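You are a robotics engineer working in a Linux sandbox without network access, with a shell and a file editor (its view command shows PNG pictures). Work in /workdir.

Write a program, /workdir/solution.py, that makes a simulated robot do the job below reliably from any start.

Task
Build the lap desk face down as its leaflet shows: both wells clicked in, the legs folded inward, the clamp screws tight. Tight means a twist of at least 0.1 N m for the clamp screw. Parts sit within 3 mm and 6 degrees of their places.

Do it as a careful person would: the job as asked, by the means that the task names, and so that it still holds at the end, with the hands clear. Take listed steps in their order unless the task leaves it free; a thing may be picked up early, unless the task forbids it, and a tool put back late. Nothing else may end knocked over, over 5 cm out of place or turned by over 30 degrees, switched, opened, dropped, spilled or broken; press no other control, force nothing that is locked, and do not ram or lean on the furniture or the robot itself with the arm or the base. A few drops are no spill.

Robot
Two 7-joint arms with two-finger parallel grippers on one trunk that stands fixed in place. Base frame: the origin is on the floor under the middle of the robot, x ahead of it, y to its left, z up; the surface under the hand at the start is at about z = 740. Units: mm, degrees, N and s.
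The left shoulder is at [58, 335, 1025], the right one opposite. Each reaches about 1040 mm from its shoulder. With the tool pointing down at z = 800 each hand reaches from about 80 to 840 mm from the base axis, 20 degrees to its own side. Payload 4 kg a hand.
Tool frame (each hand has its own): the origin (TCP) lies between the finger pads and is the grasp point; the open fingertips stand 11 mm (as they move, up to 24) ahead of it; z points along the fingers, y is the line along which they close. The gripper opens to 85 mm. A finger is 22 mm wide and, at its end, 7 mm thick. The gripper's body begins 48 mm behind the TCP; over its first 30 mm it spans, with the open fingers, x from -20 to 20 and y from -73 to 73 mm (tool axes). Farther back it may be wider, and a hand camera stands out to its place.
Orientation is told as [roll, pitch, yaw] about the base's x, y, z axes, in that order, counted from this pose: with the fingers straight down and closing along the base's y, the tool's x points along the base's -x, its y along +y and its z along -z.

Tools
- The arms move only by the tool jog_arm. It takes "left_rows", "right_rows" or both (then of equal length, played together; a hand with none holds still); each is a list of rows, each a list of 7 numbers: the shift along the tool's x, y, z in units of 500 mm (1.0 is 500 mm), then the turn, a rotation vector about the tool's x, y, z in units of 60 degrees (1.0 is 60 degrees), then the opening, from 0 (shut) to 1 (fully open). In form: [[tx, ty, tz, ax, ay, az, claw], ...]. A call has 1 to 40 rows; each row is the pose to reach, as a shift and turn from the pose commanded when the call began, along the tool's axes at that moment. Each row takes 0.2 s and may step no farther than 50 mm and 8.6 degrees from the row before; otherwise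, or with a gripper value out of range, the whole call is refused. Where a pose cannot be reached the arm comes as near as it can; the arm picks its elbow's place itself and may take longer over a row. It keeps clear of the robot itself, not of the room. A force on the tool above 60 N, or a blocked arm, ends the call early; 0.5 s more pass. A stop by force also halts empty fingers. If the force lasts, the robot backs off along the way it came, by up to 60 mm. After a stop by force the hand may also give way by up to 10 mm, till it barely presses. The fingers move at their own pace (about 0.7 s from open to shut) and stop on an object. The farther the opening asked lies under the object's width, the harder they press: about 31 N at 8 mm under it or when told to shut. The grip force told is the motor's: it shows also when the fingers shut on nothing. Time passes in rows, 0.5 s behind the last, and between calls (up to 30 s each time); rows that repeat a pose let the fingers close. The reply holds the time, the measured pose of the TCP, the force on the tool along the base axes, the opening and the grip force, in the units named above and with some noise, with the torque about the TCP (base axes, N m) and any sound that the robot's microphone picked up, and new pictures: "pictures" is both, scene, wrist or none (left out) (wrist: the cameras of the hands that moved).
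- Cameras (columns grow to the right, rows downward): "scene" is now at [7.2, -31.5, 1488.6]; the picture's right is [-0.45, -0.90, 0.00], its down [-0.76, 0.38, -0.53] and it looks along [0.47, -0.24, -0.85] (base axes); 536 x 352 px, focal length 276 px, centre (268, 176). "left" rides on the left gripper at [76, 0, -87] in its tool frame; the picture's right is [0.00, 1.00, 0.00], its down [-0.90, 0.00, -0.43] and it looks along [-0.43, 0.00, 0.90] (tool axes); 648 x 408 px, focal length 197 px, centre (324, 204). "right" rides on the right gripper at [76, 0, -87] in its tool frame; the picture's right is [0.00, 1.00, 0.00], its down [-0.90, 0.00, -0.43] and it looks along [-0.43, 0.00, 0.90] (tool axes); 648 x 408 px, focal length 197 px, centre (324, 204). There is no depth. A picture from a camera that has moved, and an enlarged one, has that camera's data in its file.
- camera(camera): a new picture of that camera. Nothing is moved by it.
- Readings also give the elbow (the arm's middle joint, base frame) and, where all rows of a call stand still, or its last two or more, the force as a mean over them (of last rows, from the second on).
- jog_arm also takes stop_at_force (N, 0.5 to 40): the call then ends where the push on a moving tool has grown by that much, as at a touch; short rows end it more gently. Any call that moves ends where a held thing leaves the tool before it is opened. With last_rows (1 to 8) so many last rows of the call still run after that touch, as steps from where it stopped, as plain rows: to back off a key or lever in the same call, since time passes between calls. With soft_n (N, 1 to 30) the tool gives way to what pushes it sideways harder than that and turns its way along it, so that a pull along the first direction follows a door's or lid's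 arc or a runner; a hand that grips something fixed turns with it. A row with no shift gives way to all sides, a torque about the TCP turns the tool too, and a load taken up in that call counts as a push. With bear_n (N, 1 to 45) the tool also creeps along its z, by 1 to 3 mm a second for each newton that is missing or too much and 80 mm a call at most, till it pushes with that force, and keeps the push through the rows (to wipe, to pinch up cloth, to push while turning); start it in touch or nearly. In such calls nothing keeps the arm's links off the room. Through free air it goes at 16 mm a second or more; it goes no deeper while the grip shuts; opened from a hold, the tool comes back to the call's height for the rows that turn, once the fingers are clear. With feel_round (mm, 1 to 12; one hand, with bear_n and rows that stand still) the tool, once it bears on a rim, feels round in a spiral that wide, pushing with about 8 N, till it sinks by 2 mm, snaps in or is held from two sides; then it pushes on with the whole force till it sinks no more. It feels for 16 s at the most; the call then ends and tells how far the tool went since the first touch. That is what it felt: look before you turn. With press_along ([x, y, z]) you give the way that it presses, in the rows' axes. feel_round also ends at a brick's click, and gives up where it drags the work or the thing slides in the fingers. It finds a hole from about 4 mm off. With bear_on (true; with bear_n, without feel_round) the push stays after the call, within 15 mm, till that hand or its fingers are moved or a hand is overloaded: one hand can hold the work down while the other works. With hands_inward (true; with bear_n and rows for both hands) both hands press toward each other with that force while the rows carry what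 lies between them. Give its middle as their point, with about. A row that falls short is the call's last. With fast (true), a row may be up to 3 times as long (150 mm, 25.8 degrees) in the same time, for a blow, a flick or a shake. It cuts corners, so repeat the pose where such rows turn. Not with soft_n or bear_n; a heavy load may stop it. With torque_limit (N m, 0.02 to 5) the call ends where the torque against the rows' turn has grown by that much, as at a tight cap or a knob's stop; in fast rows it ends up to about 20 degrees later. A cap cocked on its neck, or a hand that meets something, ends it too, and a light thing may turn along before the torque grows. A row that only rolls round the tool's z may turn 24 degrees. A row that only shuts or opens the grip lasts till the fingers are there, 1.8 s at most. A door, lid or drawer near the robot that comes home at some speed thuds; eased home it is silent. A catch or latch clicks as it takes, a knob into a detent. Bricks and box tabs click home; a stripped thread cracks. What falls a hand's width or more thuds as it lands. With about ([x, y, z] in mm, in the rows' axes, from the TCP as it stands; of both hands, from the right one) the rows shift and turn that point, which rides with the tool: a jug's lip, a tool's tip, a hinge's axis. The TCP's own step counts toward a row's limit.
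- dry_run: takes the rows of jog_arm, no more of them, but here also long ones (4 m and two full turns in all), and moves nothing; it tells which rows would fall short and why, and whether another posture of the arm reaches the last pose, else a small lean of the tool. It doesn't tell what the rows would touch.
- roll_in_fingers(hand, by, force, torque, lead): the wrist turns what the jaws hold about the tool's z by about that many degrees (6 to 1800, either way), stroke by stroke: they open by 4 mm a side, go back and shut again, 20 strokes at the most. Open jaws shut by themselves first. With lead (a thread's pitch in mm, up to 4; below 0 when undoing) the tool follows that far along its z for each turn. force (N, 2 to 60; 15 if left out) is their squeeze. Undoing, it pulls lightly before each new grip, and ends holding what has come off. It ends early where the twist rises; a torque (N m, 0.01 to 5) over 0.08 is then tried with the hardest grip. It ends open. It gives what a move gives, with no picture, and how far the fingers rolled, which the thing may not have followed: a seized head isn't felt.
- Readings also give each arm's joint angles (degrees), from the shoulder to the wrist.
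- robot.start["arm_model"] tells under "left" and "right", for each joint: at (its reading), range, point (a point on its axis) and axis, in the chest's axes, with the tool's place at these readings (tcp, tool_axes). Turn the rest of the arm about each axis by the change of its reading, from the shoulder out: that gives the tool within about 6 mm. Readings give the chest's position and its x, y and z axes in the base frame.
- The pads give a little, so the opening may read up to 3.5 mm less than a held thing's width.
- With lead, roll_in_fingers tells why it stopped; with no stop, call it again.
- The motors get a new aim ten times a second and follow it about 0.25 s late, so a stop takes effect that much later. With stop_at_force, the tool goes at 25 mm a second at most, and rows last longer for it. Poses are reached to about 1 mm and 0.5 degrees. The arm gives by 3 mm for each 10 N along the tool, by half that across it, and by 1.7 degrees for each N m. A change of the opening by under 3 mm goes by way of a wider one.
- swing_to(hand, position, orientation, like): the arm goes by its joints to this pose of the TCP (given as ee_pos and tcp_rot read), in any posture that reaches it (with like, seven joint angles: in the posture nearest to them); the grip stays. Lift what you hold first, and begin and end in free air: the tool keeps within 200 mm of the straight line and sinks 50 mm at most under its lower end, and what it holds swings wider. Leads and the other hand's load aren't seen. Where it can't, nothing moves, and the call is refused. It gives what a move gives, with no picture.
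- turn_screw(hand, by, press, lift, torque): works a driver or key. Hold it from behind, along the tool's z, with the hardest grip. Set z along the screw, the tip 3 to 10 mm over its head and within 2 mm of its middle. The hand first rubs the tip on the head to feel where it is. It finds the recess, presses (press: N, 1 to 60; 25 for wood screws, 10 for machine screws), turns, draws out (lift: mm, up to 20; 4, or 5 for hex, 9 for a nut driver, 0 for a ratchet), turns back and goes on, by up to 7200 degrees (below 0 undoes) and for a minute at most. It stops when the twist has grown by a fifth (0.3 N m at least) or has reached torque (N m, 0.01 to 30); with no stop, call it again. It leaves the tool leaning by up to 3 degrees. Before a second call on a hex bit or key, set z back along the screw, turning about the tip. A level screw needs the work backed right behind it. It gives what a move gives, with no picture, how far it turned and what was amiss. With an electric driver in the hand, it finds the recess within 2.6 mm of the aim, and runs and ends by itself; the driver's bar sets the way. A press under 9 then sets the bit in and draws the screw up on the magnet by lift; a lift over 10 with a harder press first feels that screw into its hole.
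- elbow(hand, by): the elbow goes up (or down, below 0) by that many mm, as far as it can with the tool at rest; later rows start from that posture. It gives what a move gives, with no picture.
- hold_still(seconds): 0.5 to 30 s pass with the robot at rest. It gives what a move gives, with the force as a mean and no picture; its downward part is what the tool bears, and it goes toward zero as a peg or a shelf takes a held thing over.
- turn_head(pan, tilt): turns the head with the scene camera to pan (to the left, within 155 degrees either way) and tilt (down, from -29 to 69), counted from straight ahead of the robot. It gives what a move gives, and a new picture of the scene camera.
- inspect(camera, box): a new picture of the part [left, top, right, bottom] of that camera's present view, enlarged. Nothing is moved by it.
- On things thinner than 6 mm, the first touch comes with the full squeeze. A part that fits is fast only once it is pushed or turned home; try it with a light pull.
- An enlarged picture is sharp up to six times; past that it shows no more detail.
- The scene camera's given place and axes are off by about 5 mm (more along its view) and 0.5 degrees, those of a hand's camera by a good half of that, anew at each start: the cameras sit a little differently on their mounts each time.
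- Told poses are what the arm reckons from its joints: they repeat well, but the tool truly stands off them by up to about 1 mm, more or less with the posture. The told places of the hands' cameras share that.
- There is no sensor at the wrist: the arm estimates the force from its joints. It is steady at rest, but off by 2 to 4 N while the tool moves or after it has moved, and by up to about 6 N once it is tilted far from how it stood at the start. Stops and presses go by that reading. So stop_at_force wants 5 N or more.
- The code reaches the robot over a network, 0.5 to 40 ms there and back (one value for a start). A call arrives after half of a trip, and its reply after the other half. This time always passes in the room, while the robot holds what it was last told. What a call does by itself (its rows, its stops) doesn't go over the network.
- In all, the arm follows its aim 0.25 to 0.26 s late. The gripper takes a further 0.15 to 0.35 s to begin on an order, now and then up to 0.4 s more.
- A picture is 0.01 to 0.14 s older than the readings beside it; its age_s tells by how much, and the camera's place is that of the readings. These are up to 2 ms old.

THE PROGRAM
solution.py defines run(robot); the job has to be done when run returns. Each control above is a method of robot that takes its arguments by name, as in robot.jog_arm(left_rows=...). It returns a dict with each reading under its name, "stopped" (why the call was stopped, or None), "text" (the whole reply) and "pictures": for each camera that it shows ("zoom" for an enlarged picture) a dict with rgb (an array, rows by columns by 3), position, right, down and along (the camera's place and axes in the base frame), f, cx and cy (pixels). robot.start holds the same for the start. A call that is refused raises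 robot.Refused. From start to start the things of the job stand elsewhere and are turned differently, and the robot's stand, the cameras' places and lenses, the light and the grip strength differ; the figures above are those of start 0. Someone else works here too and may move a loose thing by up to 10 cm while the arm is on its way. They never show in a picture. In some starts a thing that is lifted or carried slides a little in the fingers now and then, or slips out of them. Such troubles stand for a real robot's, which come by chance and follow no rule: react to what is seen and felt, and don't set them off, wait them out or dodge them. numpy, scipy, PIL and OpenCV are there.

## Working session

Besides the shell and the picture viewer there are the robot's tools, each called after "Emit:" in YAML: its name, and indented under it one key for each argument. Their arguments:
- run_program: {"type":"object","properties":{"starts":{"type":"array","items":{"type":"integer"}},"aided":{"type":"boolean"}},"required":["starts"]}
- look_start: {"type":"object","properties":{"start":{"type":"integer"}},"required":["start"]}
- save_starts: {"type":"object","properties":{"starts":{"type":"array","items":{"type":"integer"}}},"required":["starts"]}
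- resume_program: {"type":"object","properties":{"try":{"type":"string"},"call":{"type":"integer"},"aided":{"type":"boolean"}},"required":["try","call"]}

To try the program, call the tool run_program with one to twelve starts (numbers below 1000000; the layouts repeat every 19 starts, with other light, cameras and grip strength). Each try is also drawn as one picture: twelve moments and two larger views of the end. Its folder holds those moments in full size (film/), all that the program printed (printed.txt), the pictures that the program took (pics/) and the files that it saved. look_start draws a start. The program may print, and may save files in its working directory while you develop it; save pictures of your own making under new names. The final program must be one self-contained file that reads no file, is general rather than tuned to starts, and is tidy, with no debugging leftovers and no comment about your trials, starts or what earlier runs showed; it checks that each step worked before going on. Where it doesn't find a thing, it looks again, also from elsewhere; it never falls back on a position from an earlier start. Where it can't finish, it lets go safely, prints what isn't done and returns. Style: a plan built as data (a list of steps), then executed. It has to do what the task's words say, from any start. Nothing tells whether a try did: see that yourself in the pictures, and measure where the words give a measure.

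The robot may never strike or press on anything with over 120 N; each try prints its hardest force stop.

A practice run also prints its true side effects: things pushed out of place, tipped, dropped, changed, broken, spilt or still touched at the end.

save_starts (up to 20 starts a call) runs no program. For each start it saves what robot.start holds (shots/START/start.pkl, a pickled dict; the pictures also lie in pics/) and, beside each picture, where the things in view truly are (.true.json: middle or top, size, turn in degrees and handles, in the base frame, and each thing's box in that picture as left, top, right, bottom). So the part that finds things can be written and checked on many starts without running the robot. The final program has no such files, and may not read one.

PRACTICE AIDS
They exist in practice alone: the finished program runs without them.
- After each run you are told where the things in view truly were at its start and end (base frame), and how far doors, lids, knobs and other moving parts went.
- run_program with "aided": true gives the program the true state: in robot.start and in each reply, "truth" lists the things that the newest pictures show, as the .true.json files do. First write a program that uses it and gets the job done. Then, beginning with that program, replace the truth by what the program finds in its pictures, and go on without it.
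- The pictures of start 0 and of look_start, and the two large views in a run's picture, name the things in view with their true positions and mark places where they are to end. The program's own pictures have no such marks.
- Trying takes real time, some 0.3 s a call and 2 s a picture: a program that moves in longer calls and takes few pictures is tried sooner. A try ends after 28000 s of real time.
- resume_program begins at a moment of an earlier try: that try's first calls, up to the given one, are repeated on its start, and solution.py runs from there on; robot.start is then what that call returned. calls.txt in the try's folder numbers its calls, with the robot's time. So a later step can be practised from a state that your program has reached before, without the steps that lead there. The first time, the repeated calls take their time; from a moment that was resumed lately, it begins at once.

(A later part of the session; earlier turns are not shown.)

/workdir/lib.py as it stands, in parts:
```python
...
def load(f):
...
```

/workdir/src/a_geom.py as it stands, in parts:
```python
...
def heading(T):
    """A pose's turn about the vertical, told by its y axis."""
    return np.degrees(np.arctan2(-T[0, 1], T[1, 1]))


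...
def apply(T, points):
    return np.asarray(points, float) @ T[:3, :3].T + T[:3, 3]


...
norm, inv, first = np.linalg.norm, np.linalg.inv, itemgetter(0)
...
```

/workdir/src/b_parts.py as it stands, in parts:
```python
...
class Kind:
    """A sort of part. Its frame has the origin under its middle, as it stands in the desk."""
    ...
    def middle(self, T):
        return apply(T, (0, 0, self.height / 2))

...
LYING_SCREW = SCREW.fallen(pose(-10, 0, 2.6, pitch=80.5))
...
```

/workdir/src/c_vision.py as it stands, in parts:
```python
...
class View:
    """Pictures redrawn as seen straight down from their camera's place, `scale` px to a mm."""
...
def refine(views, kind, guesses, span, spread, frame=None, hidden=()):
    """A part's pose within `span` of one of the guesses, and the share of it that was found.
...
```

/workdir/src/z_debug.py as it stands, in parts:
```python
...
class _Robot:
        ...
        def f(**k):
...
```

```bash
cd /workdir && cat src/g_steps.py
```

```text
# ---------------------------------------------------------------------------------- steps

@dataclass(eq=False)
class Seat:
    """Where a part belongs, in the board's frame."""
    name: str
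    kind: Kind
    T: np.ndarray
    depth: float        # how far the part goes in
    push: float         # the force that takes it home
    clicks: bool = False


CLAMP_TOP = 30.6
THREAD = 6.2
DETOUR = 29         # the cost of setting a part down and taking it anew


class Builder:
    """Carries out the steps and keeps track of where things are."""

    def __init__(self, robot):
        self.robot = robot
        self.arms = [Arm(robot, "right"), Arm(robot, "left")]
        self.board = self.survey = None
        self.head_offset = np.eye(4)
        self.filled, self.blocked, self.doubted = [], [], []

    def fitted(self):
        return [Thing(seat.kind, self.board @ seat.T) for seat in self.filled]

    def terrain(self, without=None):
        loose = [thing for thing in self.survey.loose if thing is not without]
        return Terrain(self.survey, self.board, self.fitted() + loose)

    def goals(self, seat, kind):
        """The poses in which a part of this kind fills a seat."""
        return [T @ inv(kind.tumble) for T in seat.kind.alike(self.board @ seat.T)]

    # moving about

    def turning_place(self, arm, T):
        """The upright pose nearest to T at which the hand and its load can turn freely."""
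        wall, back = (self.survey.wall, self.survey.back) if self.survey else (-490, 660)
        room = 125
        if arm.load:
            room = max(room, norm(apply(arm.load.T, arm.load.kind.points), axis=1).max() + 12)
        spot = np.array([min(T[0, 3], back - room + 20), max(T[1, 3], wall + room)])
        out = spot - arm.shoulder[:2]
        spot = arm.shoulder[:2] + out * np.clip(norm(out), 260, 680) / norm(out)
        outward = np.degrees(np.arctan2(out[1], out[0]))
        yaw = outward + 180 + np.clip(wrap(heading(T) - outward - 180), -165, 165)
        return pose(*spot, T[2, 3], yaw=yaw) @ DOWN

    def rise(self, arm):
        """Lifts the fingers and their load above all that stands on the table."""
        points = hand_points(round(arm.gap))
        if arm.load:
            points = np.vstack([points, apply(arm.load.T, arm.load.kind.points)])
        dip = min(80, 0.02 * arm.reading("joint angles")[2] ** 2)   # of a swing to elbow-up
        lacking = TABLE + HOVER + dip - apply(arm.T, points)[:, 2].min()
        if lacking > 2:
            arm.line(shifted(arm.aim, z=lacking), 10)

    def travel(self, arm, goal, swing=False):
        self.rise(arm)
        distance, angle = apart(arm.T, goal)
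        if swing or distance > 40 or angle > 20:
            leave, arrive = self.turning_place(arm, arm.aim), self.turning_place(arm, goal)
            if max(apart(arm.T, leave)) > 3:
                arm.move(leave)
                self.rise(arm)
            arm.swing(arrive)
        arm.move(goal)

    def park(self, arm):
        if apart(arm.T, arm.home)[0] > 20:
            self.travel(arm, arm.home)

    def use(self, arm):
        """Makes this arm the one that works over the table."""
        if arm is not self.arm:
            self.park(self.arm)
            self.arm = arm
        if not arm.calibrated:
            self.calibrate_hand(arm)

    # looking

    def calibrate_hand(self, arm):
        """Finds where the hand's camera truly sits, from three views of the board."""
        x, y = self.board[:2, 3]
        outward = np.degrees(np.arctan2(y - arm.shoulder[1], x - arm.shoulder[0]))
        stations = [pose(x, y, TABLE + 140, yaw=outward - turn) @ DOWN for turn in (70, 180, 290)]
        views = []
        for T in stations:
            self.travel(arm, T)
            arm.open_to(85)
            views.append(arm.look_around((x, y, TABLE + 12), 230, 1.0))
        board, offset, score = calibrate(views, self.board, (20, 20, 0.01, 3, 0.1, 0.1),
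                                         self.fitted())
        if score < 0.6:
            raise Trouble(f"the {arm.name} camera does not make out the board")
        self.board, arm.mount, arm.calibrated = board, arm.mount @ offset, True

    def look_over_table(self):
        """Finds the board and the loose parts with the head camera."""
        for arm in sorted(self.arms, key=lambda arm: arm is not self.arm):
            self.park(arm)
        whole = self.robot.turn_head(pan=0, tilt=58)["pictures"]["scene"]
        pictures = photograph(self.robot, "scene", whole)
        view = overview(pictures, self.head_offset)
        board = find_board(view)
        if self.survey and apart(board, self.board)[1] > 90:
            board = board @ pose(yaw=180)
        self.board = board
        if not self.survey:
            self.use(self.arm)
            _, self.head_offset, _ = calibrate([view], self.board, (0.3, 0.3, 0.01, 0.1), [])
            view = overview(pictures, self.head_offset)
        held = [Thing(arm.load.kind, arm.T @ arm.load.T) for arm in self.arms if arm.load]
        self.survey = Survey(view, self.board, self.fitted() + held, self.doubted)

    def see_board(self, spot, others=()):
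        """Measures the board anew round a spot."""
        arm = self.arm
        eye = (arm.T @ arm.mount)[:3, 3]
        view = arm.look_around((*(eye[:2] + spot[:2]) / 2, TABLE + 12), 140, 1.4)
        level = pose(*self.board[:2, 3], TABLE, yaw=heading(self.board))
        guesses = [level @ pose(yaw=yaw) for yaw in (-2, 0, 2)]
        T, score = refine([view], BOARD, guesses, 15, (4, 4, 0.6, 2, 0.1, 0.1),
                          hidden=self.fitted() + list(others))
        if score < 0.45:
            raise Trouble("the board is not where it was")
        self.board = T

    def see_loose(self, thing):
        """Measures a loose part from close by; tells whether it lies much as was thought."""
        view = self.arm.look_at(apply(thing.T, thing.kind.points), 19)
        pivot, found = pose(*thing.kind.middle(thing.T)), []
        for way in thing.kind.part.ways:
            steps = 0 if not way.period else 2 if way is way.part else 22
            guesses = [about(pivot, pose(yaw=step * 100 / way.radius), thing.T)
                       for step in range(-steps, steps + 1)]
            T, score = refine([view], way, guesses, 14, (3, 3, 0.3, 4 * bool(steps), 0, 0))
            found.append((score, way, T))
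        score, way, T = max(found, key=first)
        if score < 0.42:
            self.doubted.append(thing)
            raise Trouble(f"the {way.name} is not where it was")
        as_thought = way is thing.kind and apart(T, thing.T)[1] < 12
        thing.kind, thing.T, thing.sureness = way, T, 1.0
        return as_thought

    def see_load(self):
        """Measures how the part sits in the fingers."""
        arm, load = self.arm, self.arm.load
        before, pads = arm.T @ load.T, arm.T @ pose(z=fingertips(load.width) - 3)
        view = arm.look_at(apply(before, load.kind.points), 10)
        slides = [pose(pitch=pitch) for pitch in (0, -4, 4, -9, 9, -15, 15)]
        if load.kind is LEG:
            slides += [pose(roll=droop * np.sign(load.T[1, 3])) for droop in range(2, 13, 2)]
        T, score = refine([view], load.kind, [before], 1.5, (1, 0.5, 0.4, 1, 0, 0), arm.T)
        U, rival = refine([view], load.kind, [about(pads, slide, before) for slide in slides], 6,
                          (3, 0.5, 3, 1, 8, 2 * (load.kind is LEG)), arm.T)
        if rival > score + 0.1:
            T, score = U, rival
        if score < 0.3:
            raise Trouble(f"the {load.kind.name} sits badly in the fingers")
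        droop = turn_between(pads, T @ inv(before) @ pads)[0]     # levels out as the part lands
        load.T = inv(arm.T) @ about(pads, pose(roll=-droop), T)

    # taking and fitting parts

    def best_grasp(self, thing, seat):
        """How a loose part is best taken for a seat: (cost, arm, grasp)."""
        terrain = self.terrain(without=thing)
        options = []
        for grasp, arm in itertools.product(grasps(thing), self.arms):
            T = thing.T @ grasp.T
            cost = grasp.cost + effort(arm, terrain, T, grasp.opening)
            if cost < np.inf:
                cost += 2 * (arm is not self.arm) + 3 * (not arm.calibrated)
                cost += 25 * sum(apart(T, B)[0] < 12 and abs(T[:3, 1] @ B[:3, 1]) > 0.85
                                 for B in self.blocked)
                options.append((cost + abs(arm.posture(T)[6]) / 200, arm, grasp))
        best = np.inf, None, None
        for cost, arm, grasp in sorted(options, key=first):
            if cost < best[0]:
                load = Load(thing.kind, inv(grasp.T), grasp.width)
                cost += min(DETOUR, best_goal(arm, terrain, load, self.goals(seat, thing.kind))[0])
                best = min(best, (cost, arm, grasp), key=first)
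        return best

    def choose(self, seat):
        """The arm, the loose part and the grasp that serve a seat best."""
        options = []
        for thing in self.survey.loose:
            if thing.kind.part is seat.kind:
                cost, arm, grasp = self.best_grasp(thing, seat)
                in_the_seat = apart(thing.T, self.board @ seat.T)[0] < seat.kind.radius + 10
                cost += 200 * (max(0, 0.4 - thing.sureness) - in_the_seat) - thing.T[1, 3] / 40
                options.append((cost, arm, thing, grasp))
        cost, *choice = min(options, key=first, default=[np.inf])
        if cost == np.inf:
            raise Trouble(f"no {seat.kind.name} is in sight and within reach")
        return choice

    def pick(self, arm, thing, grasp):
        self.use(arm)
        self.travel(arm, shifted(thing.T @ grasp.T, z=HOVER))
        arm.open_to(max(grasp.opening, 24))
        if not self.see_loose(thing):
            return
        arm.open_to(grasp.opening)
        goal = thing.T @ grasp.T
        arm.line(shifted(goal, z=HOVER - 10), 10)
        touched = arm.feel(goal, 4)
        if touched and arm.T[2, 3] > goal[2, 3] + 1.5:
            self.blocked.append(goal)
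            raise Trouble(f"something is in the way of the {thing.kind.name}")
        arm.open_to(0)
        if abs(arm.gap - grasp.width) > 2.5:
            arm.open_to(grasp.opening)
            raise Trouble(f"the fingers did not get the {thing.kind.name}")
        self.survey.loose.remove(thing)
        arm.load = Load(thing.kind, inv(arm.T) @ thing.T, grasp.width)
        arm.load.T[1, 3] = inv(grasp.T)[1, 3]
        arm.line(shifted(goal, z=HOVER + 12 * (thing.kind is LEG)), 10)

    def release(self):
        load, self.arm.load = self.arm.load, None
        self.arm.open_to(load.width + 8)

    def free_spot(self, seat):
        """A pose on the table for the part in the fingers, from which it can go to its seat."""
        arm, load, terrain = self.arm, self.arm.load, self.terrain()
        room = lathe(*((r, 1) for r in np.arange(4, load.kind.radius + 36, 6)))
        spots = [pose(x, y, TABLE) for x in np.arange(self.survey.front + 60, 680, 25)
                 for y in range(-400, 260, 25)]
        spots.sort(key=lambda T: terrain.cost(apply(T, room)) + norm(T[:2, 3] - (430, 0)) / 20)
        options = []
        for spot, yaw in itertools.product(spots, range(0, 360, 30)):
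            cost, goal = best_goal(arm, terrain, load, [spot @ pose(yaw=yaw)])
            if cost < 20:
                cost += self.best_grasp(Thing(load.kind, goal), seat)[0] if seat else 0
                options.append((cost, goal))
            if len(options) > 60 or len(options) > 11 and min(map(first, options)) < DETOUR:
                break
        if not options:
            raise Trouble(f"there is no free spot for the {load.kind.name}")
        return min(options, key=first)[1]

    def set_down(self, seat=None):
        arm, load, goal = self.arm, self.arm.load, self.free_spot(seat)
        self.travel(arm, shifted(goal @ inv(load.T), z=HOVER + 10))
        if not arm.feel(shifted(goal @ inv(load.T), z=4), 5):
            arm.feel(shifted(goal @ inv(load.T), z=-4), 1, 5)
        self.release()
        self.survey.loose.append(Thing(load.kind, goal))
        self.rise(arm)

    def insert(self, seat, goal):
        """Lowers the part in the fingers into its seat; tells whether it went home."""
        arm, load = self.arm, self.arm.load
        local = inv(self.board) @ goal
        self.travel(arm, shifted(goal @ inv(load.T), z=HOVER))
        self.see_load()
        self.see_board(goal[:3, 3], [Thing(load.kind, arm.T @ load.T)])
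        home = self.board @ local @ inv(load.T)
        arm.line(shifted(home, z=HOVER - 10), 8)
        if not arm.feel(shifted(home, z=seat.depth + 4), 4):
            arm.feel(shifted(home, z=-4), 1.5)
        heard = arm.reply["text"]
        press = dict(bear_n=seat.push, press_along=(-arm.T[2, :3]).tolist())
        if "snap" not in heard and (seat.clicks or arm.T[2, 3] > home[2, 3] + 1.5):
            arm.jog([np.eye(4)] * 8, **press)
            heard += arm.reply["text"]
        if "snap" not in heard and arm.T[2, 3] > home[2, 3] + 3 and load.kind is not LEG:
            arm.jog([np.eye(4)] * 8, feel_round=2, **press)
            heard += arm.reply["text"]
        return "snap" in heard or arm.T[2, 3] < home[2, 3] + 3

    def check_seat(self, seat):
        """Tells by eye whether a part sits in its seat; one that lies beside it counts as loose."""
        arm, kind = self.arm, SCREW_HEAD if seat.kind is SCREW else seat.kind
        goal = self.board @ seat.T
        self.see_board(goal[:3, 3], [Thing(seat.kind, goal)])
        goal = self.board @ seat.T
        view = arm.look_at(apply(goal, kind.points), 12)
        T, score = refine([view], kind, [goal], 8, (1, 1, 0.5, 2 * bool(kind.period), 1, 1))
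        if score < 0.3:
            raise Trouble(f"{seat.name} is not to be seen in its place")
        if norm(kind.middle(T) - kind.middle(goal)) < 1.8 and apart(T, goal)[1] < 4:
            return True
        self.survey.loose.append(Thing(seat.kind, T))
        return False

    def fit(self, seat):
        """Takes a loose part to its seat, by way of a free spot if one grasp cannot do it."""
        for _ in range(5):
            if not self.arm.load:
                self.pick(*self.choose(seat))
            arm, load = self.arm, self.arm.load
            if not load:
                continue
            cost, goal = best_goal(arm, self.terrain(), load, self.goals(seat, load.kind))
            if cost < DETOUR and any(self.insert(seat, self.board @ local)
                                     for local in [inv(self.board) @ goal] * 2):
                self.release()
                arm.line(shifted(arm.T, z=35), 10, rest=2)
                if self.check_seat(seat):
                    self.filled.append(seat)
                    return
            else:
                self.set_down(seat)
        raise Trouble(f"{seat.name} does not go in")

    # tightening

    def see_screw(self, seat, proud):
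        """The screw's axis, how far its head stands over the clamp, and how its recess looks."""
        goal = self.board @ seat.T
        self.see_board(goal[:3, 3])
        seated = self.board @ seat.T @ pose(z=-THREAD)
        view = self.arm.look_at(apply(seated @ pose(z=proud), SCREW_HEAD.points), 10)
        T, score = refine([view], SCREW_HEAD, [seated @ pose(z=proud)], 4, (1, 1, 0, 0, 0, 0))
        if score < 0.25:
            raise Trouble(f"the {seat.name} is not to be seen")
        top, axis = (apply(U, (0, 0, SCREW.height)) for U in (T, seated))
        ray = top - view.eye
        on_axis = view.eye + ray * (ray[:2] @ (axis - view.eye)[:2]) / (ray[:2] @ ray[:2])
        grid = np.mgrid[-3.2:3.3:0.2, -3.2:3.3:0.2, 0:1].reshape(3, -1).T
        recess = sample(view.rgb, view.px(top + grid[norm(grid, axis=1) < 3.3])[None])
        return on_axis, on_axis[2] - axis[2], recess[0].mean(axis=1)

    def grip_head(self, seat):
        self.arm.open_to(0)
        if abs(self.arm.gap - 10.6) > 1.5:
            self.arm.open_to(19)
            raise Trouble(f"the fingers did not get {seat.name}")

    def pull_up(self, seat):
        """Twists a seated head slowly and hard, a weak grip for longer; tells whether it held."""
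        arm = self.arm
        self.grip_head(seat)
        spells = int(200 / max(20, arm.reading("finger_force")))
        for _ in range(spells):
            arm.roll(12, 0.31)
        held = arm.gap > 9.6
        arm.open_to(19)
        arm.roll(-12 * spells)
        return held

    def tighten(self, seat):
        """Turns a screw home by its head, stroke by stroke, till it resists the hardest grip."""
        start = self.board @ pose(*seat.T[:2, 3], CLAMP_TOP + fingertips(19))
        options = [(arm.strain(T) + (arm is not self.arm) + abs(arm.posture(T)[6] + 60) / 200,
                    arm, T) for arm in self.arms
                   for T in (start @ pose(yaw=yaw) @ DOWN for yaw in (90, -90))
                   if arm.strain(T) < np.inf and arm.posture(T)[6] < 45]
        if not options:
            raise Trouble(f"{seat.name} is out of reach")
        _, arm, hand = min(options, key=first)
        self.use(arm)
        arm.open_to(19)
        self.travel(arm, shifted(hand, z=25), swing=True)
        axis, proud, _ = self.see_screw(seat, THREAD)
        hand[:2, 3] = axis[:2]
        if arm.feel(shifted(hand, z=4), 4) or not arm.feel(shifted(hand, z=-6), 1, 8):
            raise Trouble(f"the clamp under {seat.name} was not felt")
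        hand[2, 3] = arm.T[2, 3] + 0.4
        arm.line(shifted(hand, z=12), 6)
        arm.swing(shifted(hand, z=12))
        arm.line(hand, 4, rest=2)
        before = None
        for _ in range(24):
            axis, proud, recess = self.see_screw(seat, proud)
            same = before is not None and np.corrcoef(before, recess)[0, 1]
            note(f"proud {proud:.2f} same {same:.3f}", apply(inv(arm.T), axis))
            before = recess
            if norm(axis[:2] - hand[:2, 3]) > 1.3:
                hand[:2, 3] = axis[:2]
                arm.line(hand, 2)
            if same > 0.9 and proud < 1.2 and self.pull_up(seat):
                return
            stroke = 135 if proud > 0.2 else 45
            for _ in range(5 if proud > 2.6 else 3 if proud > 1.6 else 1):
                self.grip_head(seat)
                arm.roll(stroke, stroke / 5.9)
                arm.open_to(19)
                arm.roll(-stroke)
        raise Trouble(f"{seat.name} does not get tight")

    def leave(self):
        """Lets go of anything that is held and takes both hands away."""
        if self.arm.load:
            self.set_down()
        self.park(self.arm)
```

```bash
cd /workdir && cat lib.py mont.py ed.py ev.sh lg.sh st2.py; ls runs | tail -30; python3 st2.py 032 | tail -40
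```

```text
import glob,pickle,time,sys,os
for f in sorted(glob.glob('src/[a-y]_*.py')): exec(compile(open(f).read(),f,'exec'))
from mont import mont
np.set_printoptions(precision=2,suppress=True,linewidth=200)
NAMES={'desk board':BOARD,'pen well':PEN_WELL,'crayon well':CRAYON_WELL,'folding leg':LEG,'leg clamp':CLAMP,'clamp screw':SCREW}
def six(T): 
    e=Rotation.from_matrix(T[:3,:3]).as_euler('xyz',degrees=True);return np.r_[T[:3,3],e[::-1]]
def tool(p):
    T=pose(*p['tcp']);T[:3,:3]=p['R'];return T
def hview(p,centre,r,scale=None,fix=np.eye(4)):
    cam=camera_pose(p)@fix;c=np.array(centre,float)
    v=View([p],cam,c[:2]-r,c[:2]+r,c[2],scale or p['f']/norm(c-cam[:3,3]))
    v.seen[v.cover(fingers(p['gap']),tool(p),.4 if scale is None else 8)]=0
    return v
def draw(v,items,size=None):
    im=np.uint8((v.rgb/255)**.7*255);im[v.seen==0]=im[v.seen==0]*.6+np.array([0,0,90])
    k=size/max(im.shape) if size else 1
    im=cv2.resize(im,None,fx=k,fy=k,interpolation=cv2.INTER_CUBIC if k>1 else cv2.INTER_AREA)
    for kind,T in items:
        for s in kind.outlines:
            for u in (v.px(apply(T,silhouette(v,s,T)[0]))+.5)*k-.5:
                u=np.round(u).astype(int)
                if 0<=u[0]<im.shape[1] and 0<=u[1]<im.shape[0]: im[u[1],u[0]]=(0,255,255) if kind is CRAYON_WELL else (255,0,0)
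    return im
KINDS={k.name:k for k in (BOARD,SCREW_HEAD)+PARTS};KINDS['lying']=LYING_SCREW
def load(f):
    d=pickle.load(open(f,'rb'));vs=[]
    for q in d['views']:
        v=View.__new__(View);v.__dict__.update(q);v.rgb=np.float32(cv2.imdecode(q['rgb'],1));v.seen=cv2.imdecode(q['seen'],0);vs.append(v)
    d['views']=vs;d['kind']=k=KINDS[d['kind']];d['hidden']=[Thing(KINDS[n],T) for n,T in d['hidden']]
    c=[t for t in d['truth'] if NAMES.get(t['name']) is (SCREW if k is SCREW_HEAD else k.part)]
    d['true']=min(c,key=lambda t:norm(t['centre']-k.middle(d['T']))) if c else None
    return d
import sys
from PIL import Image
def mont(files,out,cols=3,scale=1.0):
    ims=[Image.open(f).convert('RGB') if isinstance(f,str) else Image.fromarray(f) for f in files]
    ims=[i.resize((int(i.width*scale),int(i.height*scale)),Image.LANCZOS) for i in ims]
    w=max(i.width for i in ims);h=max(i.height for i in ims)
    W=Image.new('RGB',(w*cols,h*((len(ims)+cols-1)//cols)))
    for k,i in enumerate(ims): W.paste(i,(k%cols*w,k//cols*h))
    W.save(out)
if __name__=='__main__':
    mont(sys.argv[4:],sys.argv[1],int(sys.argv[2]),float(sys.argv[3]))
class F:
    def __init__(s,n): import glob; s.f=glob.glob(f'/workdir/src/{n}_*.py')[0]; s.s=open(s.f).read()
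    def __enter__(s): return s
    def __exit__(s,e,*a):
        if not e: open(s.f,'w').write(s.s)
    def r(s,a,b):
        assert s.s.count(a)==1,(s.s.count(a),a); s.s=s.s.replace(a,b)
    def cut(s,a,b,new):
        assert s.s.count(a)==1,(s.s.count(a),a); i=s.s.index(a);j=s.s.index(b,i) if b else len(s.s); s.s=s.s[:i]+new+s.s[j:]
#!/bin/sh
# events of a run from a pattern on
awk "/$2/{f=1} f" runs/$1/log.txt | grep -E "${4:-SEE .* see_lo|chose|DROP|!! fit|loose \[|inserted|set_down|== tighten|blocked}" | sed -E "s/^ *[0-9.]+ //; s/, / /g; s/ +/ /g; s/\[ /[/g; s/(\.[0-9])[0-9]/\1/g; s/ -?0\. -?0\. \]/]/g; s/ d\[[^]]*\]//; s/SEE //; s/see_//; s/'//g" | cut -c1-150 | head -${3:-30}
#!/bin/sh
# compact view of a log range
sed -n "$2p" runs/$1/log.txt | sed -E "s/ jog_a//; s/-?0\.0, /0 /g; s/, / /g; s/\{'stop_at_force': /{s/; s/ +/ /g; s/\[ /[/g; s/\.0\]/]/g" | cut -c1-${3:-170}
import re,sys,glob,numpy as np
np.set_printoptions(precision=1,suppress=True,linewidth=220)
def nums(s): return np.array([float(x) for x in re.findall(r'-?\d+\.?\d*',s)])
for d in sorted(glob.glob(f'runs/{sys.argv[1]}_*')):
    L=open(d+'/log.txt').read().split('\n'); tot=[];ys=None;cmd=0;g=0
    for i,l in enumerate(L):
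        m=re.search(r'SEE (\d+) (see_load|see_loose|check_seat) (.*) s(\S+) mid\[(.*?)\] ypr\[(.*?)\] d\[(.*?)\] ?(.*)',l)
        if m:
            dd=nums(m[7]);a=nums(m[6]);t=nums(m[8])
            lim={'see_load':3,'see_loose':7,'check_seat':1.3}[m[2]]
            last=m[2]!='see_load' or ' load [' in L[i+1]
            if last and (np.linalg.norm(dd)>lim or abs(a[1:]).max()>3 or float(m[4])<.5 or (len(t)>4 and t[4]>2)): print(d[9:],m[1],m[2],m[3],m[4],nums(m[5]),a,dd,m[8])
        if '== tighten' in l: ys=None;tot.append([0,0]);cmd=0
        m=re.search(r'x\[0.0, 0.0, 0.0, -?0.0, -?0.0, (\S+), 0.0\].* g\S+/(\S+)',l)
        if m and tot: cmd+=float(m[1]);g=float(m[2])
        m=re.search(r'see_screw.*ypr\[(.*?)\].*TRUE \[.*\] y(\S+)',l)
        if m:
            y=float(m[2])-nums(m[1])[0]
            if ys is not None:
                k=(ys-y-cmd+300)%360-300; tot[-1][0]+=cmd+k; tot[-1][1]=g
            ys=y;cmd=0
    print(d[5:],'turns',' '.join(f'{a:.0f}@{g:.0f}' for a,g in tot))
024_start33
024_start35
024_start36
025_start1
025_start4
026_start0
026_start1
026_start15
026_start2
026_start3
026_start5
026_start6
026_start7
026_start8
026_start9
027_start5
028_start5
029_start5
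030_start5
031_start8
032_start10
032_start11
032_start12
032_start13
032_start14
032_start16
032_start17
032_start18
032_start3
032_start7
start17 136 see_loose screw 0.31 [513.2 -54.6 750.3] [101.1   0.    0. ] [ 0.2 11.7 -0. ] TRUE [515, -66, 744] y23 t80
start17 137 see_loose LYING 0.84 [516.3 -66.3 745.6] [102.9   0.    0. ] [ 3.3 -0.   0. ] TRUE [515, -66, 744] y23 t80
start17 138 see_loose screw 0.17 [654.8 -55.5 750.3] [96.8  0.   0. ] [1.1 1.4 0. ] TRUE [456, -52, 744] y26 t80
start17 139 see_loose LYING 0.50 [654.7 -58.1 745.5] [87.9  0.   0. ] [ 0.9 -1.2  0. ] TRUE [456, -52, 744] y26 t80
start17 140 see_loose screw 0.18 [659.6 -45.7 750.3] [116.   0.   0.] [ 3.8 11.7  0. ] TRUE [456, -52, 744] y26 t80
start17 141 see_loose LYING 0.46 [655.2 -62.7 745.5] [-94.   0.   0.] [-0.5 -5.3  0. ] TRUE [456, -52, 744] y26 t80
032_start17 turns 2176@23 2176@22 2175@23
start18 012 see_load crayon well 0.64 [395.5  -2.8 801. ] [-90.9  -0.2  11.6] [-0.6  0.1  0.8] TRUE [396, -3, 797] y89 t0
start18 018 see_load leg 0.71 [395.6  -0.9 796.5] [-91.1   0.1  -3.6] [-0.1 -1.1 -6.4] TRUE [395, 0, 799] y-91 t3
start18 027 check_seat leg 0.66 [ 394.9 -160.6  757.1] [89.6  0.2 -0.4] [ 1.4 -0.3  0.2] TRUE [394, -160, 757] y89 t0
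start18 030 see_load clamp 0.78 [344.1  60.7 813.1] [-91.    0.1  -4.9] [-0.7  0.1  1. ] TRUE [344, 60, 813] y-91 t0
start18 051 see_load clamp 0.77 [ 444.8 -221.   813.1] [89.3 -0.  -3.5] [-0.1 -0.1  0.5] TRUE [444, -221, 813] y89 t0
start18 056 see_loose LYING 0.31 [566.9 -17.7 745.5] [-18.5   0.    0. ] [-12.8   3.5  -0. ] TRUE [581, -20, 751] y-13 t0
start18 058 see_loose LYING 0.27 [543.7 -37.2 745.5] [-61.4   0.    0. ] [ 3.5 -5.7 -0. ] TRUE [539, -31, 751] y125 t0
start18 087 see_loose LYING 0.40 [582.7 -94.9 745.5] [43.1  0.   0. ] [-9.7 -9.1 -0. ] TRUE [592, -85, 751] y-68 t0
start18 114 see_loose LYING 0.31 [ 724.8 -203.8  745.5] [35.2  0.   0. ] [-10.6  -7.9  -0. ] TRUE [735, -195, 751] y-23 t0
start18 142 see_loose screw 0.26 [577.8 -28.1 750.3] [-111.    0.    0.] [-0.2  5.  -0. ] TRUE [578, -33, 744] y-19 t80
start18 143 see_loose LYING 0.41 [579.3 -32.1 745.5] [-111.8    0.     0. ] [ 1.3  0.9 -0. ] TRUE [578, -33, 744] y-19 t80
start18 144 see_loose screw 0.20 [577.6 -32.3 750.3] [-0.1  0.   0. ] [13.   2.7 -0. ] TRUE [578, -33, 744] y-19 t80
start18 145 see_loose LYING 0.51 [578.6 -34.4 745.5] [-109.3    0.     0. ] [14.   0.6 -0. ] TRUE [578, -33, 744] y-19 t80
start18 146 see_loose screw 0.21 [576.9 -34.6 750.3] [-0.1  0.   0. ] [12.3  0.5 -0. ] TRUE [578, -33, 744] y-19 t80
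start18 147 see_loose LYING 0.55 [578.6 -34.8 745.5] [-109.5    0.     0. ] [14.1  0.3  0. ] TRUE [578, -33, 744] y-19 t80
start18 148 see_loose screw 0.19 [578.1 -32.3 750.3] [-0.2  0.   0. ] [13.5  2.7  0. ] TRUE [578, -33, 744] y-19 t80
start18 149 see_loose LYING 0.45 [579.  -32.8 745.5] [-115.9    0.     0. ] [14.5  2.2 -0. ] TRUE [578, -33, 744] y-19 t80
start18 150 see_loose screw 0.30 [580.2 -28.2 750.3] [-115.9    0.     0. ] [ 1.2  4.6 -0. ] TRUE [578, -33, 744] y-19 t80
start18 151 see_loose LYING 0.40 [579.1 -32.6 745.5] [-118.    0.    0.] [ 0.1  0.2 -0. ] TRUE [578, -33, 744] y-19 t80
032_start18 turns 2181@29 2181@28 2180@29
start3 053 see_loose LYING 0.36 [534.5 128.3 745.5] [-132.6    0.     0. ] [ 1.1 -0.6  0. ] TRUE [535, 128, 751] y50 t0
start3 055 see_loose LYING 0.34 [547.2 192.9 745.5] [60.7  0.   0. ] [-4.8 -9.8  0. ] TRUE [553, 202, 751] y69 t0
start3 080 see_loose LYING 0.36 [645.6 -63.6 745.5] [9.7 0.  0. ] [-11.6  -5.5  -0. ] TRUE [659, -59, 751] y-45 t0
start3 111 see_loose LYING 0.20 [ 621.  -167.6  745.5] [-61.9   0.    0. ] [ 3.1 -7.  -0. ] TRUE [617, -161, 751] y-71 t0
start3 135 see_loose screw 0.23 [514.8 130.4 750.3] [177.7   0.    0. ] [-8.8  3.6 -0. ] TRUE [527, 130, 744] y75 t80
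start3 136 see_loose LYING 0.66 [526.3 129.4 745.5] [174.6   0.    0. ] [2.7 2.6 0. ] TRUE [527, 130, 744] y75 t80
start3 137 see_loose screw 0.32 [530.1 128.3 750.3] [177.3   0.    0. ] [ 6.3  1.7 -0. ] TRUE [527, 130, 744] y75 t80
start3 138 see_loose LYING 0.39 [530.5 128.2 745.5] [178.9   0.    0. ] [6.8 1.6 0. ] TRUE [527, 130, 744] y75 t80
032_start3 turns 2176@22 2176@23 2174@23
start7 018 see_load leg 0.45 [342.4  54.8 803. ] [-90.9  -0.2  -0.2] [-2.4  0.2 -0.3] TRUE [314, 55, 804] y-91 t0
start7 027 see_load leg 0.40 [343.   52.5 804.2] [-91.2   0.1   4.9] [-1.2 -2.2  0.8] TRUE [316, 55, 803] y-91 t6
start7 030 see_load leg 0.40 [345.4  55.  803.8] [-91.8   0.3   0.6] [0.7 0.5 1.7] TRUE [317, 57, 803] y-90 t3
032_start7 turns 
```

```bash
cd /workdir && grep -h "LYING s" runs/032_*/log.txt | wc -l; for d in runs/032_*; do echo $d; grep "LYING s" $d/log.txt | grep -v "t0$" | cut -c1-200; done
```

```text
78
runs/032_start10
1075.7 #621 SEE 149 see_loose LYING s0.72 mid[438.13 246.01 745.56] ypr[-81.83   0.     0.  ] d[-1.37  0.83  0.03] TRUE [438, 246, 744] y6 t80
1117.5 #646 SEE 151 see_loose LYING s0.74 mid[380.14 121.15 745.52] ypr[83.73  0.    0.  ] d[ 0.75  0.02 -0.01] TRUE [380, 121, 744] y164 t80
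1146.6 #660 SEE 153 see_loose LYING s0.69 mid[530.31 -74.47 745.55] ypr[-150.35    0.      0.  ] d[-0.09  0.53  0.02] TRUE [530, -75, 744] y-70 t80
1167.0 #669 SEE 154 see_load LYING s0.77 mid[ 292.46 -231.1   816.95] ypr[ 31.57 -80.5    0.26] d[-0.2  -0.17  0.02] TRUE [294, -230, 817] y77 t1
1167.0 #669 SEE 155 see_load LYING s0.84 mid[ 292.98 -230.78  816.28] ypr[ 31.41 -77.01   0.35] d[ 0.32  0.15 -0.65] TRUE [294, -230, 817] y77 t1
runs/032_start11
1101.5 #617 SEE 136 see_loose LYING s0.74 mid[508.49 145.15 745.55] ypr[-129.81    0.      0.  ] d[ 1.71 -0.4   0.02] TRUE [508, 145, 744] y150 t80
1143.5 #642 SEE 138 see_loose LYING s0.27 mid[753.56 265.81 745.55] ypr[89.23  0.    0.  ] d[12.14 -0.32  0.01] TRUE [474, -1, 761] y164 t43
1166.3 #656 SEE 140 see_loose LYING s0.52 mid[722.72 -82.32 745.56] ypr[-88.47   0.     0.  ] d[ 3.28 -5.91  0.03] TRUE [474, -1, 761] y164 t43
1192.9 #674 SEE 142 see_loose LYING s0.38 mid[722.6  -75.64 745.55] ypr[90.92  0.    0.  ] d[13.66  2.08  0.02] TRUE [474, -1, 761] y164 t43
runs/032_start12
1085.4 #628 SEE 136 see_loose LYING s0.69 mid[485.42 -76.7  745.52] ypr[-77.01   0.     0.  ] d[ 9.    4.67 -0.01] TRUE [485, -76, 744] y-133 t80
1113.3 #644 SEE 138 see_loose LYING s0.70 mid[485.09 -76.64 745.51] ypr[-76.99   0.     0.  ] d[ 8.14  5.01 -0.02] TRUE [485, -76, 744] y-133 t80
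runs/032_start13
1227.2 #672 SEE 151 see_loose LYING s0.53 mid[379.58 184.1  745.52] ypr[-115.8    0.     0. ] d[ 1.45 -0.16 -0.01] TRUE [378, 184, 744] y164 t80
1286.6 #697 SEE 156 see_loose LYING s0.52 mid[507.99 -74.78 745.53] ypr[-149.04    0.      0.  ] d[ 0.1   0.22 -0.  ] TRUE [508, -75, 744] y131 t80
1356.6 #735 SEE 160 see_loose LYING s0.35 mid[ 462.95 -154.7   745.52] ypr[78.06  0.    0.  ] d[ 1.06 -0.02 -0.01] TRUE [463, -155, 744] y-3 t80
1386.5 #749 SEE 162 see_loose LYING s0.24 mid[ 463.45 -155.83  745.52] ypr[82.15  0.    0.  ] d[ 1.34 -1.07 -0.01] TRUE [463, -155, 744] y-3 t80
runs/032_start14
1252.3 #657 SEE 141 see_loose LYING s0.33 mid[575.66 125.43 745.53] ypr[152.89   0.     0.  ] d[1.72 1.77 0.  ] TRUE [575, 127, 744] y30 t80
runs/032_start16
1061.3 #610 SEE 139 see_loose LYING s0.70 mid[644.15 160.05 745.55] ypr[63.94  0.    0.  ] d[ 0.93 -1.26  0.02] TRUE [644, 160, 744] y-36 t80
1105.2 #636 SEE 141 see_loose LYING s0.62 mid[555.1   84.61 745.55] ypr[-120.19    0.      0.  ] d[ 0.37 -0.23  0.02] TRUE [555, 84, 744] y-28 t80
1120.0 #645 SEE 142 see_load LYING s0.85 mid[ 349.14 -150.49  817.21] ypr[164.46 -80.6    0.44] d[0.77 0.07 0.19] TRUE [347, -150, 817] y-90 t1
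1120.0 #645 SEE 143 see_load LYING s0.91 mid[ 351.94 -151.25  818.47] ypr[162.68 -85.     2.  ] d[ 3.57 -0.68  1.45] TRUE [347, -150, 817] y-90 t1
runs/032_start17
 891.0 #496 SEE 112 see_loose LYING s0.74 mid[691.67 262.18 745.56] ypr[-126.64    0.      0.  ] d[-0.35  0.06  0.03] TRUE [691, 262, 744] y-70 t80
 906.5 #505 SEE 113 see_load LYING s0.90 mid[ 279.29 -123.78  817.64] ypr[130.35 -80.4   -0.34] d[ 0.63 -0.79  0.19] TRUE [278, -122, 817] y144 t1
 906.5 #505 SEE 114 see_load LYING s0.84 mid[ 280.58 -125.37  818.52] ypr[130.83 -88.44  -0.84] d[ 1.92 -2.37  1.08] TRUE [278, -122, 817] y144 t1
1154.8 #631 SEE 137 see_loose LYING s0.84 mid[516.28 -66.3  745.56] ypr[102.89   0.     0.  ] d[ 3.28 -0.01  0.03] TRUE [515, -66, 744] y23 t80
1199.3 #657 SEE 139 see_loose LYING s0.50 mid[654.66 -58.14 745.55] ypr[87.89  0.    0.  ] d[ 0.92 -1.2   0.02] TRUE [456, -52, 744] y26 t80
1246.3 #689 SEE 141 see_loose LYING s0.46 mid[655.24 -62.69 745.55] ypr[-94.01   0.     0.  ] d[-0.51 -5.31  0.02] TRUE [456, -52, 744] y26 t80
runs/032_start18
1110.2 #613 SEE 143 see_loose LYING s0.41 mid[579.31 -32.11 745.53] ypr[-111.85    0.      0.  ] d[ 1.29  0.95 -0.  ] TRUE [578, -33, 744] y-19 t80
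1128.9 #626 SEE 145 see_loose LYING s0.51 mid[578.57 -34.42 745.52] ypr[-109.27    0.      0.  ] d[14.    0.62 -0.01] TRUE [578, -33, 744] y-19 t80
1156.3 #642 SEE 147 see_loose LYING s0.55 mid[578.65 -34.76 745.53] ypr[-109.49    0.      0.  ] d[14.06  0.34  0.  ] TRUE [578, -33, 744] y-19 t80
1184.0 #658 SEE 149 see_loose LYING s0.45 mid[579.01 -32.79 745.51] ypr[-115.94    0.      0.  ] d[14.48  2.23 -0.02] TRUE [578, -33, 744] y-19 t80
1189.4 #662 SEE 151 see_loose LYING s0.40 mid[579.13 -32.58 745.51] ypr[-118.01    0.      0.  ] d[ 0.12  0.21 -0.  ] TRUE [578, -33, 744] y-19 t80
runs/032_start3
1141.9 #601 SEE 136 see_loose LYING s0.66 mid[526.31 129.38 745.55] ypr[174.59   0.     0.  ] d[2.66 2.58 0.02] TRUE [527, 130, 744] y75 t80
1175.7 #618 SEE 138 see_loose LYING s0.39 mid[530.48 128.22 745.53] ypr[178.94   0.     0.  ] d[6.75 1.62 0.  ] TRUE [527, 130, 744] y75 t80
runs/032_start7
```

```bash
cd /workdir && python3 mont.py v/m.png 4 0.85 runs/032_start3/see136.png runs/032_start3/see138.png runs/032_start13/see151.png runs/032_start13/see160.png runs/032_start13/see162.png runs/032_start14/see141.png runs/032_start18/see143.png runs/032_start18/see145.png runs/032_start17/see137.png runs/032_start17/see139.png runs/032_start11/see140.png runs/032_start10/see149.png
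```

```text
(no output)
```

View /workdir/v/m.png

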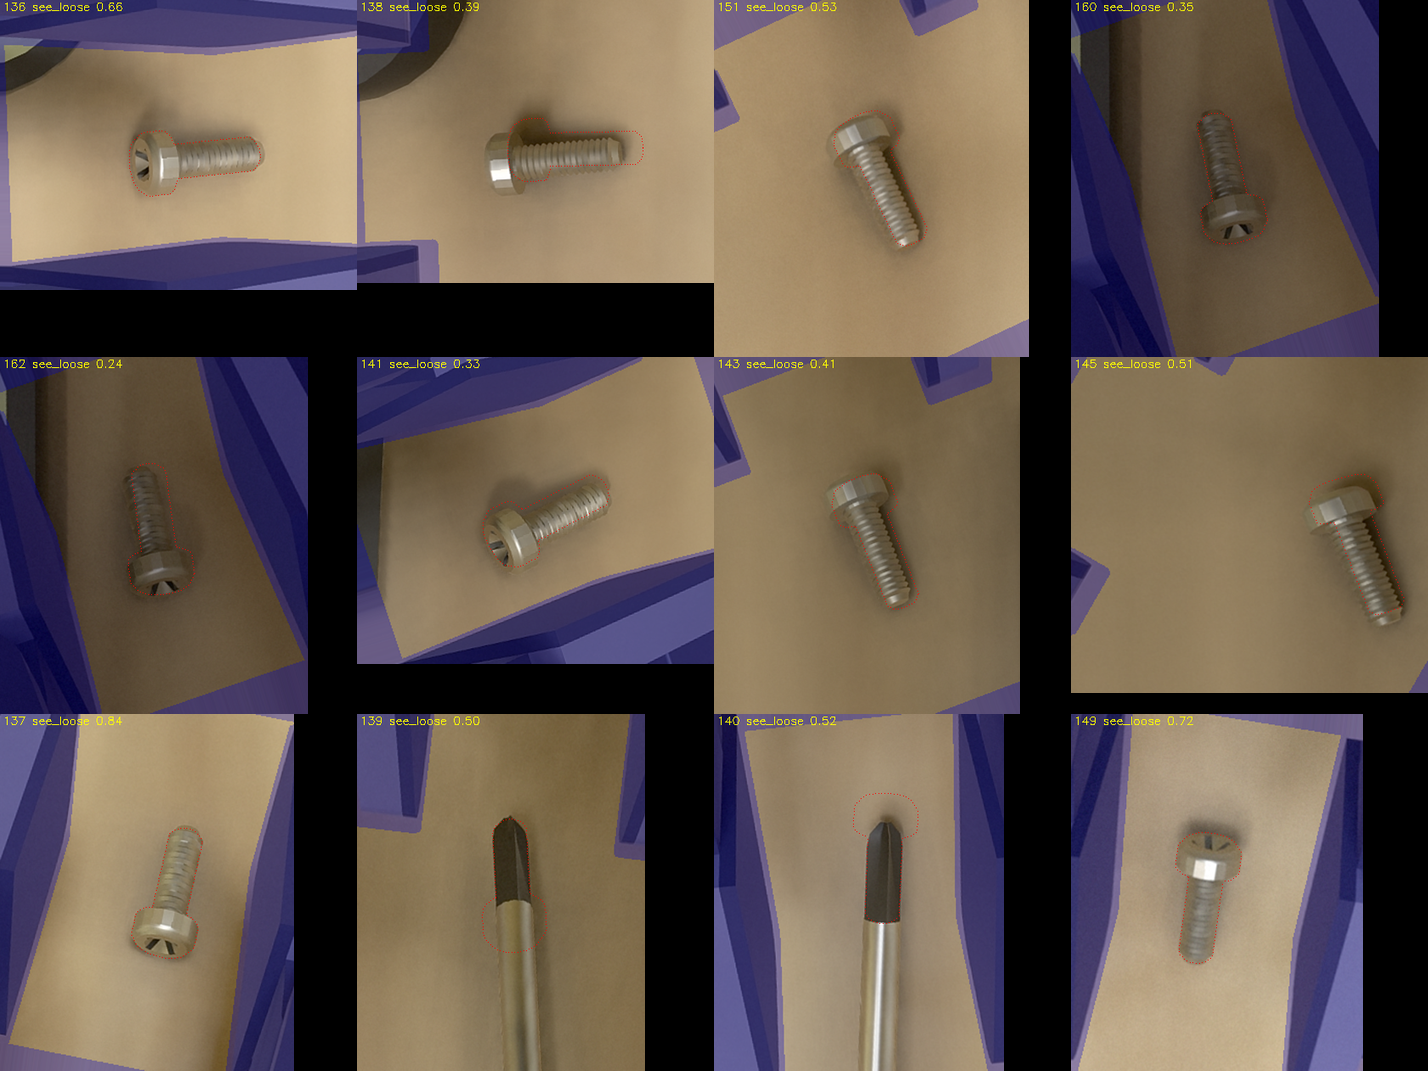

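```bash
cd /workdir && cat > t8.py <<'E'
from lib import *
def arc(r,z,a=1.1): return np.array([(-r*np.cos(t),r*np.sin(t),z) for t in np.linspace(-a,a,N)])
rows=[]
fs=[f for f in sorted(glob.glob('runs/032_*/see*.pkl')) if (lambda d:d['kind']=='lying' and d['fn']=='see_loose')(pickle.load(open(f,'rb')))]
def shrink(v,k):
    w=View.__new__(View);w.__dict__.update({a:b for a,b in v.__dict__.items() if a not in('edges','tones')})
    w.rgb=cv2.resize(v.rgb,None,fx=k,fy=k,interpolation=cv2.INTER_AREA);w.seen=cv2.resize(v.seen,w.rgb.shape[1::-1],interpolation=cv2.INTER_NEAREST);w.scale=v.scale*k
    w.low=v.low+(.5/k-.5)/v.scale
    return w
N=6
K=Kind('screw',LYING_SCREW.solids,'busy',360,marks=[apply(LYING_SCREW.tumble,arc(2.8,z,.7)) for z in np.arange(1.5,15.6,1)])
from multiprocessing import Pool
def job(f):
    d=load(f);v=d['views'][0];t=d['true'];out=[]
    for kind,k in ((LYING_SCREW,1),(LYING_SCREW,.5),(K,1),(K,.7)):
        T,s=refine([shrink(v,k) if k<1 else v],kind,d['guesses'],d['span'],d['spread'])
        out.append(f"{s:.2f} e{norm((LYING_SCREW.middle(T)-t['centre'])[:2]):5.1f} y{heading(T):5.0f}")
    return (t['tilt']>30,norm(t['centre']-LYING_SCREW.middle(d['T']))<20,f[14:-4],round(v.scale,1),out)
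with Pool(8) as p: R=p.map(job,fs)
for r in sorted(R):
    if r[0]: print(r[1:4],' | '.join(r[4]))
print('standing max',[max(float(r[4][i][:4]) for r in R if not r[0]) for i in range(4)])
E
nproc; time python3 t8.py
```

```text
2
(np.False_, '11/see138', np.float64(6.0)) 0.27 e386.5 y   89 | 0.46 e387.1 y   86 | 0.16 e387.3 y   16 | 0.17 e384.8 y  168
(np.False_, '11/see140', np.float64(5.8)) 0.52 e261.7 y  -88 | 0.55 e261.7 y  -88 | 0.17 e259.2 y -174 | 0.23 e259.3 y -175
(np.False_, '11/see142', np.float64(6.0)) 0.37 e259.6 y   91 | 0.64 e259.6 y   91 | 0.28 e259.5 y   91 | 0.25 e254.1 y -176
(np.False_, '17/see139', np.float64(6.0)) 0.50 e198.8 y   88 | 0.61 e198.8 y   88 | 0.34 e198.7 y   88 | 0.33 e198.8 y   88
(np.False_, '17/see141', np.float64(5.8)) 0.46 e199.5 y  -94 | 0.50 e199.5 y  -94 | 0.33 e199.6 y   88 | 0.27 e194.4 y  177
(np.True_, '10/see149', np.float64(5.7)) 0.72 e  0.1 y  -82 | 0.87 e  0.2 y  -82 | 0.54 e  0.3 y  -82 | 0.58 e  0.4 y  -82
(np.True_, '10/see151', np.float64(6.0)) 0.74 e  0.2 y   84 | 0.54 e  3.9 y   85 | 0.48 e  4.0 y   85 | 0.48 e  4.1 y   86
(np.True_, '10/see153', np.float64(5.7)) 0.72 e  1.1 y -150 | 0.83 e  0.6 y -150 | 0.57 e  0.6 y -150 | 0.41 e  6.7 y -149
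(np.True_, '11/see136', np.float64(5.8)) 0.74 e  0.5 y -130 | 0.87 e  0.5 y -130 | 0.62 e  0.4 y -130 | 0.55 e  0.4 y -130
(np.True_, '12/see136', np.float64(5.9)) 0.70 e  0.8 y  -77 | 0.85 e  0.9 y  -77 | 0.70 e  0.9 y  -77 | 0.68 e  0.9 y  -77
(np.True_, '12/see138', np.float64(5.9)) 0.69 e  0.6 y  -77 | 0.87 e  0.6 y  -78 | 0.66 e  0.8 y  -77 | 0.68 e  0.8 y  -77
(np.True_, '13/see151', np.float64(6.1)) 0.53 e  1.6 y -116 | 0.72 e  1.6 y -115 | 0.69 e  0.8 y -116 | 0.25 e  4.7 y  -19
(np.True_, '13/see156', np.float64(6.0)) 0.52 e  0.2 y -149 | 0.62 e  0.2 y -149 | 0.45 e  0.2 y -149 | 0.43 e  0.2 y -149
(np.True_, '13/see160', np.float64(6.0)) 0.35 e  0.3 y   78 | 0.49 e  0.4 y   78 | 0.44 e  0.4 y   78 | 0.47 e  0.5 y   78
(np.True_, '13/see162', np.float64(6.0)) 0.24 e  0.9 y   82 | 0.46 e  1.1 y   79 | 0.26 e  0.5 y   82 | 0.15 e  3.8 y  168
(np.True_, '14/see141', np.float64(5.7)) 0.35 e  1.7 y  152 | 0.54 e  1.0 y  152 | 0.46 e  0.7 y  150 | 0.16 e  4.3 y   65
(np.True_, '16/see139', np.float64(5.8)) 0.70 e  0.2 y   64 | 0.84 e  0.7 y   64 | 0.62 e  0.4 y   64 | 0.59 e  0.5 y   64
(np.True_, '16/see141', np.float64(5.8)) 0.62 e  0.6 y -120 | 0.72 e  0.5 y -120 | 0.51 e  0.9 y -120 | 0.21 e  0.6 y  154
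(np.True_, '17/see112', np.float64(5.8)) 0.74 e  0.7 y -127 | 0.85 e  0.7 y -127 | 0.66 e  0.6 y -127 | 0.59 e  0.6 y -127
(np.True_, '17/see137', np.float64(5.8)) 0.84 e  1.3 y  103 | 0.88 e  1.2 y  102 | 0.67 e  1.2 y  103 | 0.64 e  1.2 y  103
(np.True_, '18/see143', np.float64(6.1)) 0.42 e  1.6 y -112 | 0.68 e  1.8 y -113 | 0.49 e  1.0 y -111 | 0.56 e  1.6 y -114
(np.True_, '18/see145', np.float64(6.0)) 0.51 e  1.5 y -109 | 0.84 e  1.4 y -109 | 0.63 e  1.7 y -109 | 0.28 e  3.8 y  158
(np.True_, '18/see147', np.float64(6.0)) 0.51 e  1.8 y -109 | 0.79 e  1.4 y -111 | 0.64 e  2.0 y -110 | 0.71 e  2.0 y -110
(np.True_, '18/see149', np.float64(6.0)) 0.44 e  1.0 y -116 | 0.86 e  1.8 y -111 | 0.64 e  1.9 y -109 | 0.19 e  3.8 y  159
(np.True_, '18/see151', np.float64(6.1)) 0.40 e  1.2 y -118 | 0.61 e  1.6 y -117 | 0.47 e  1.5 y -118 | 0.59 e  1.5 y -117
(np.True_, '3/see136', np.float64(5.9)) 0.65 e  0.9 y  175 | 0.57 e  1.6 y  169 | 0.44 e  1.5 y  170 | 0.20 e  1.1 y   89
(np.True_, '3/see138', np.float64(6.3)) 0.39 e  3.9 y  179 | 0.79 e  0.7 y  175 | 0.62 e  0.2 y  175 | 0.22 e  8.5 y   74
standing max [0.58, 0.7, 0.33, 0.4]
real	1m30.880s
user	2m49.934s
sys	0m0.700s
```

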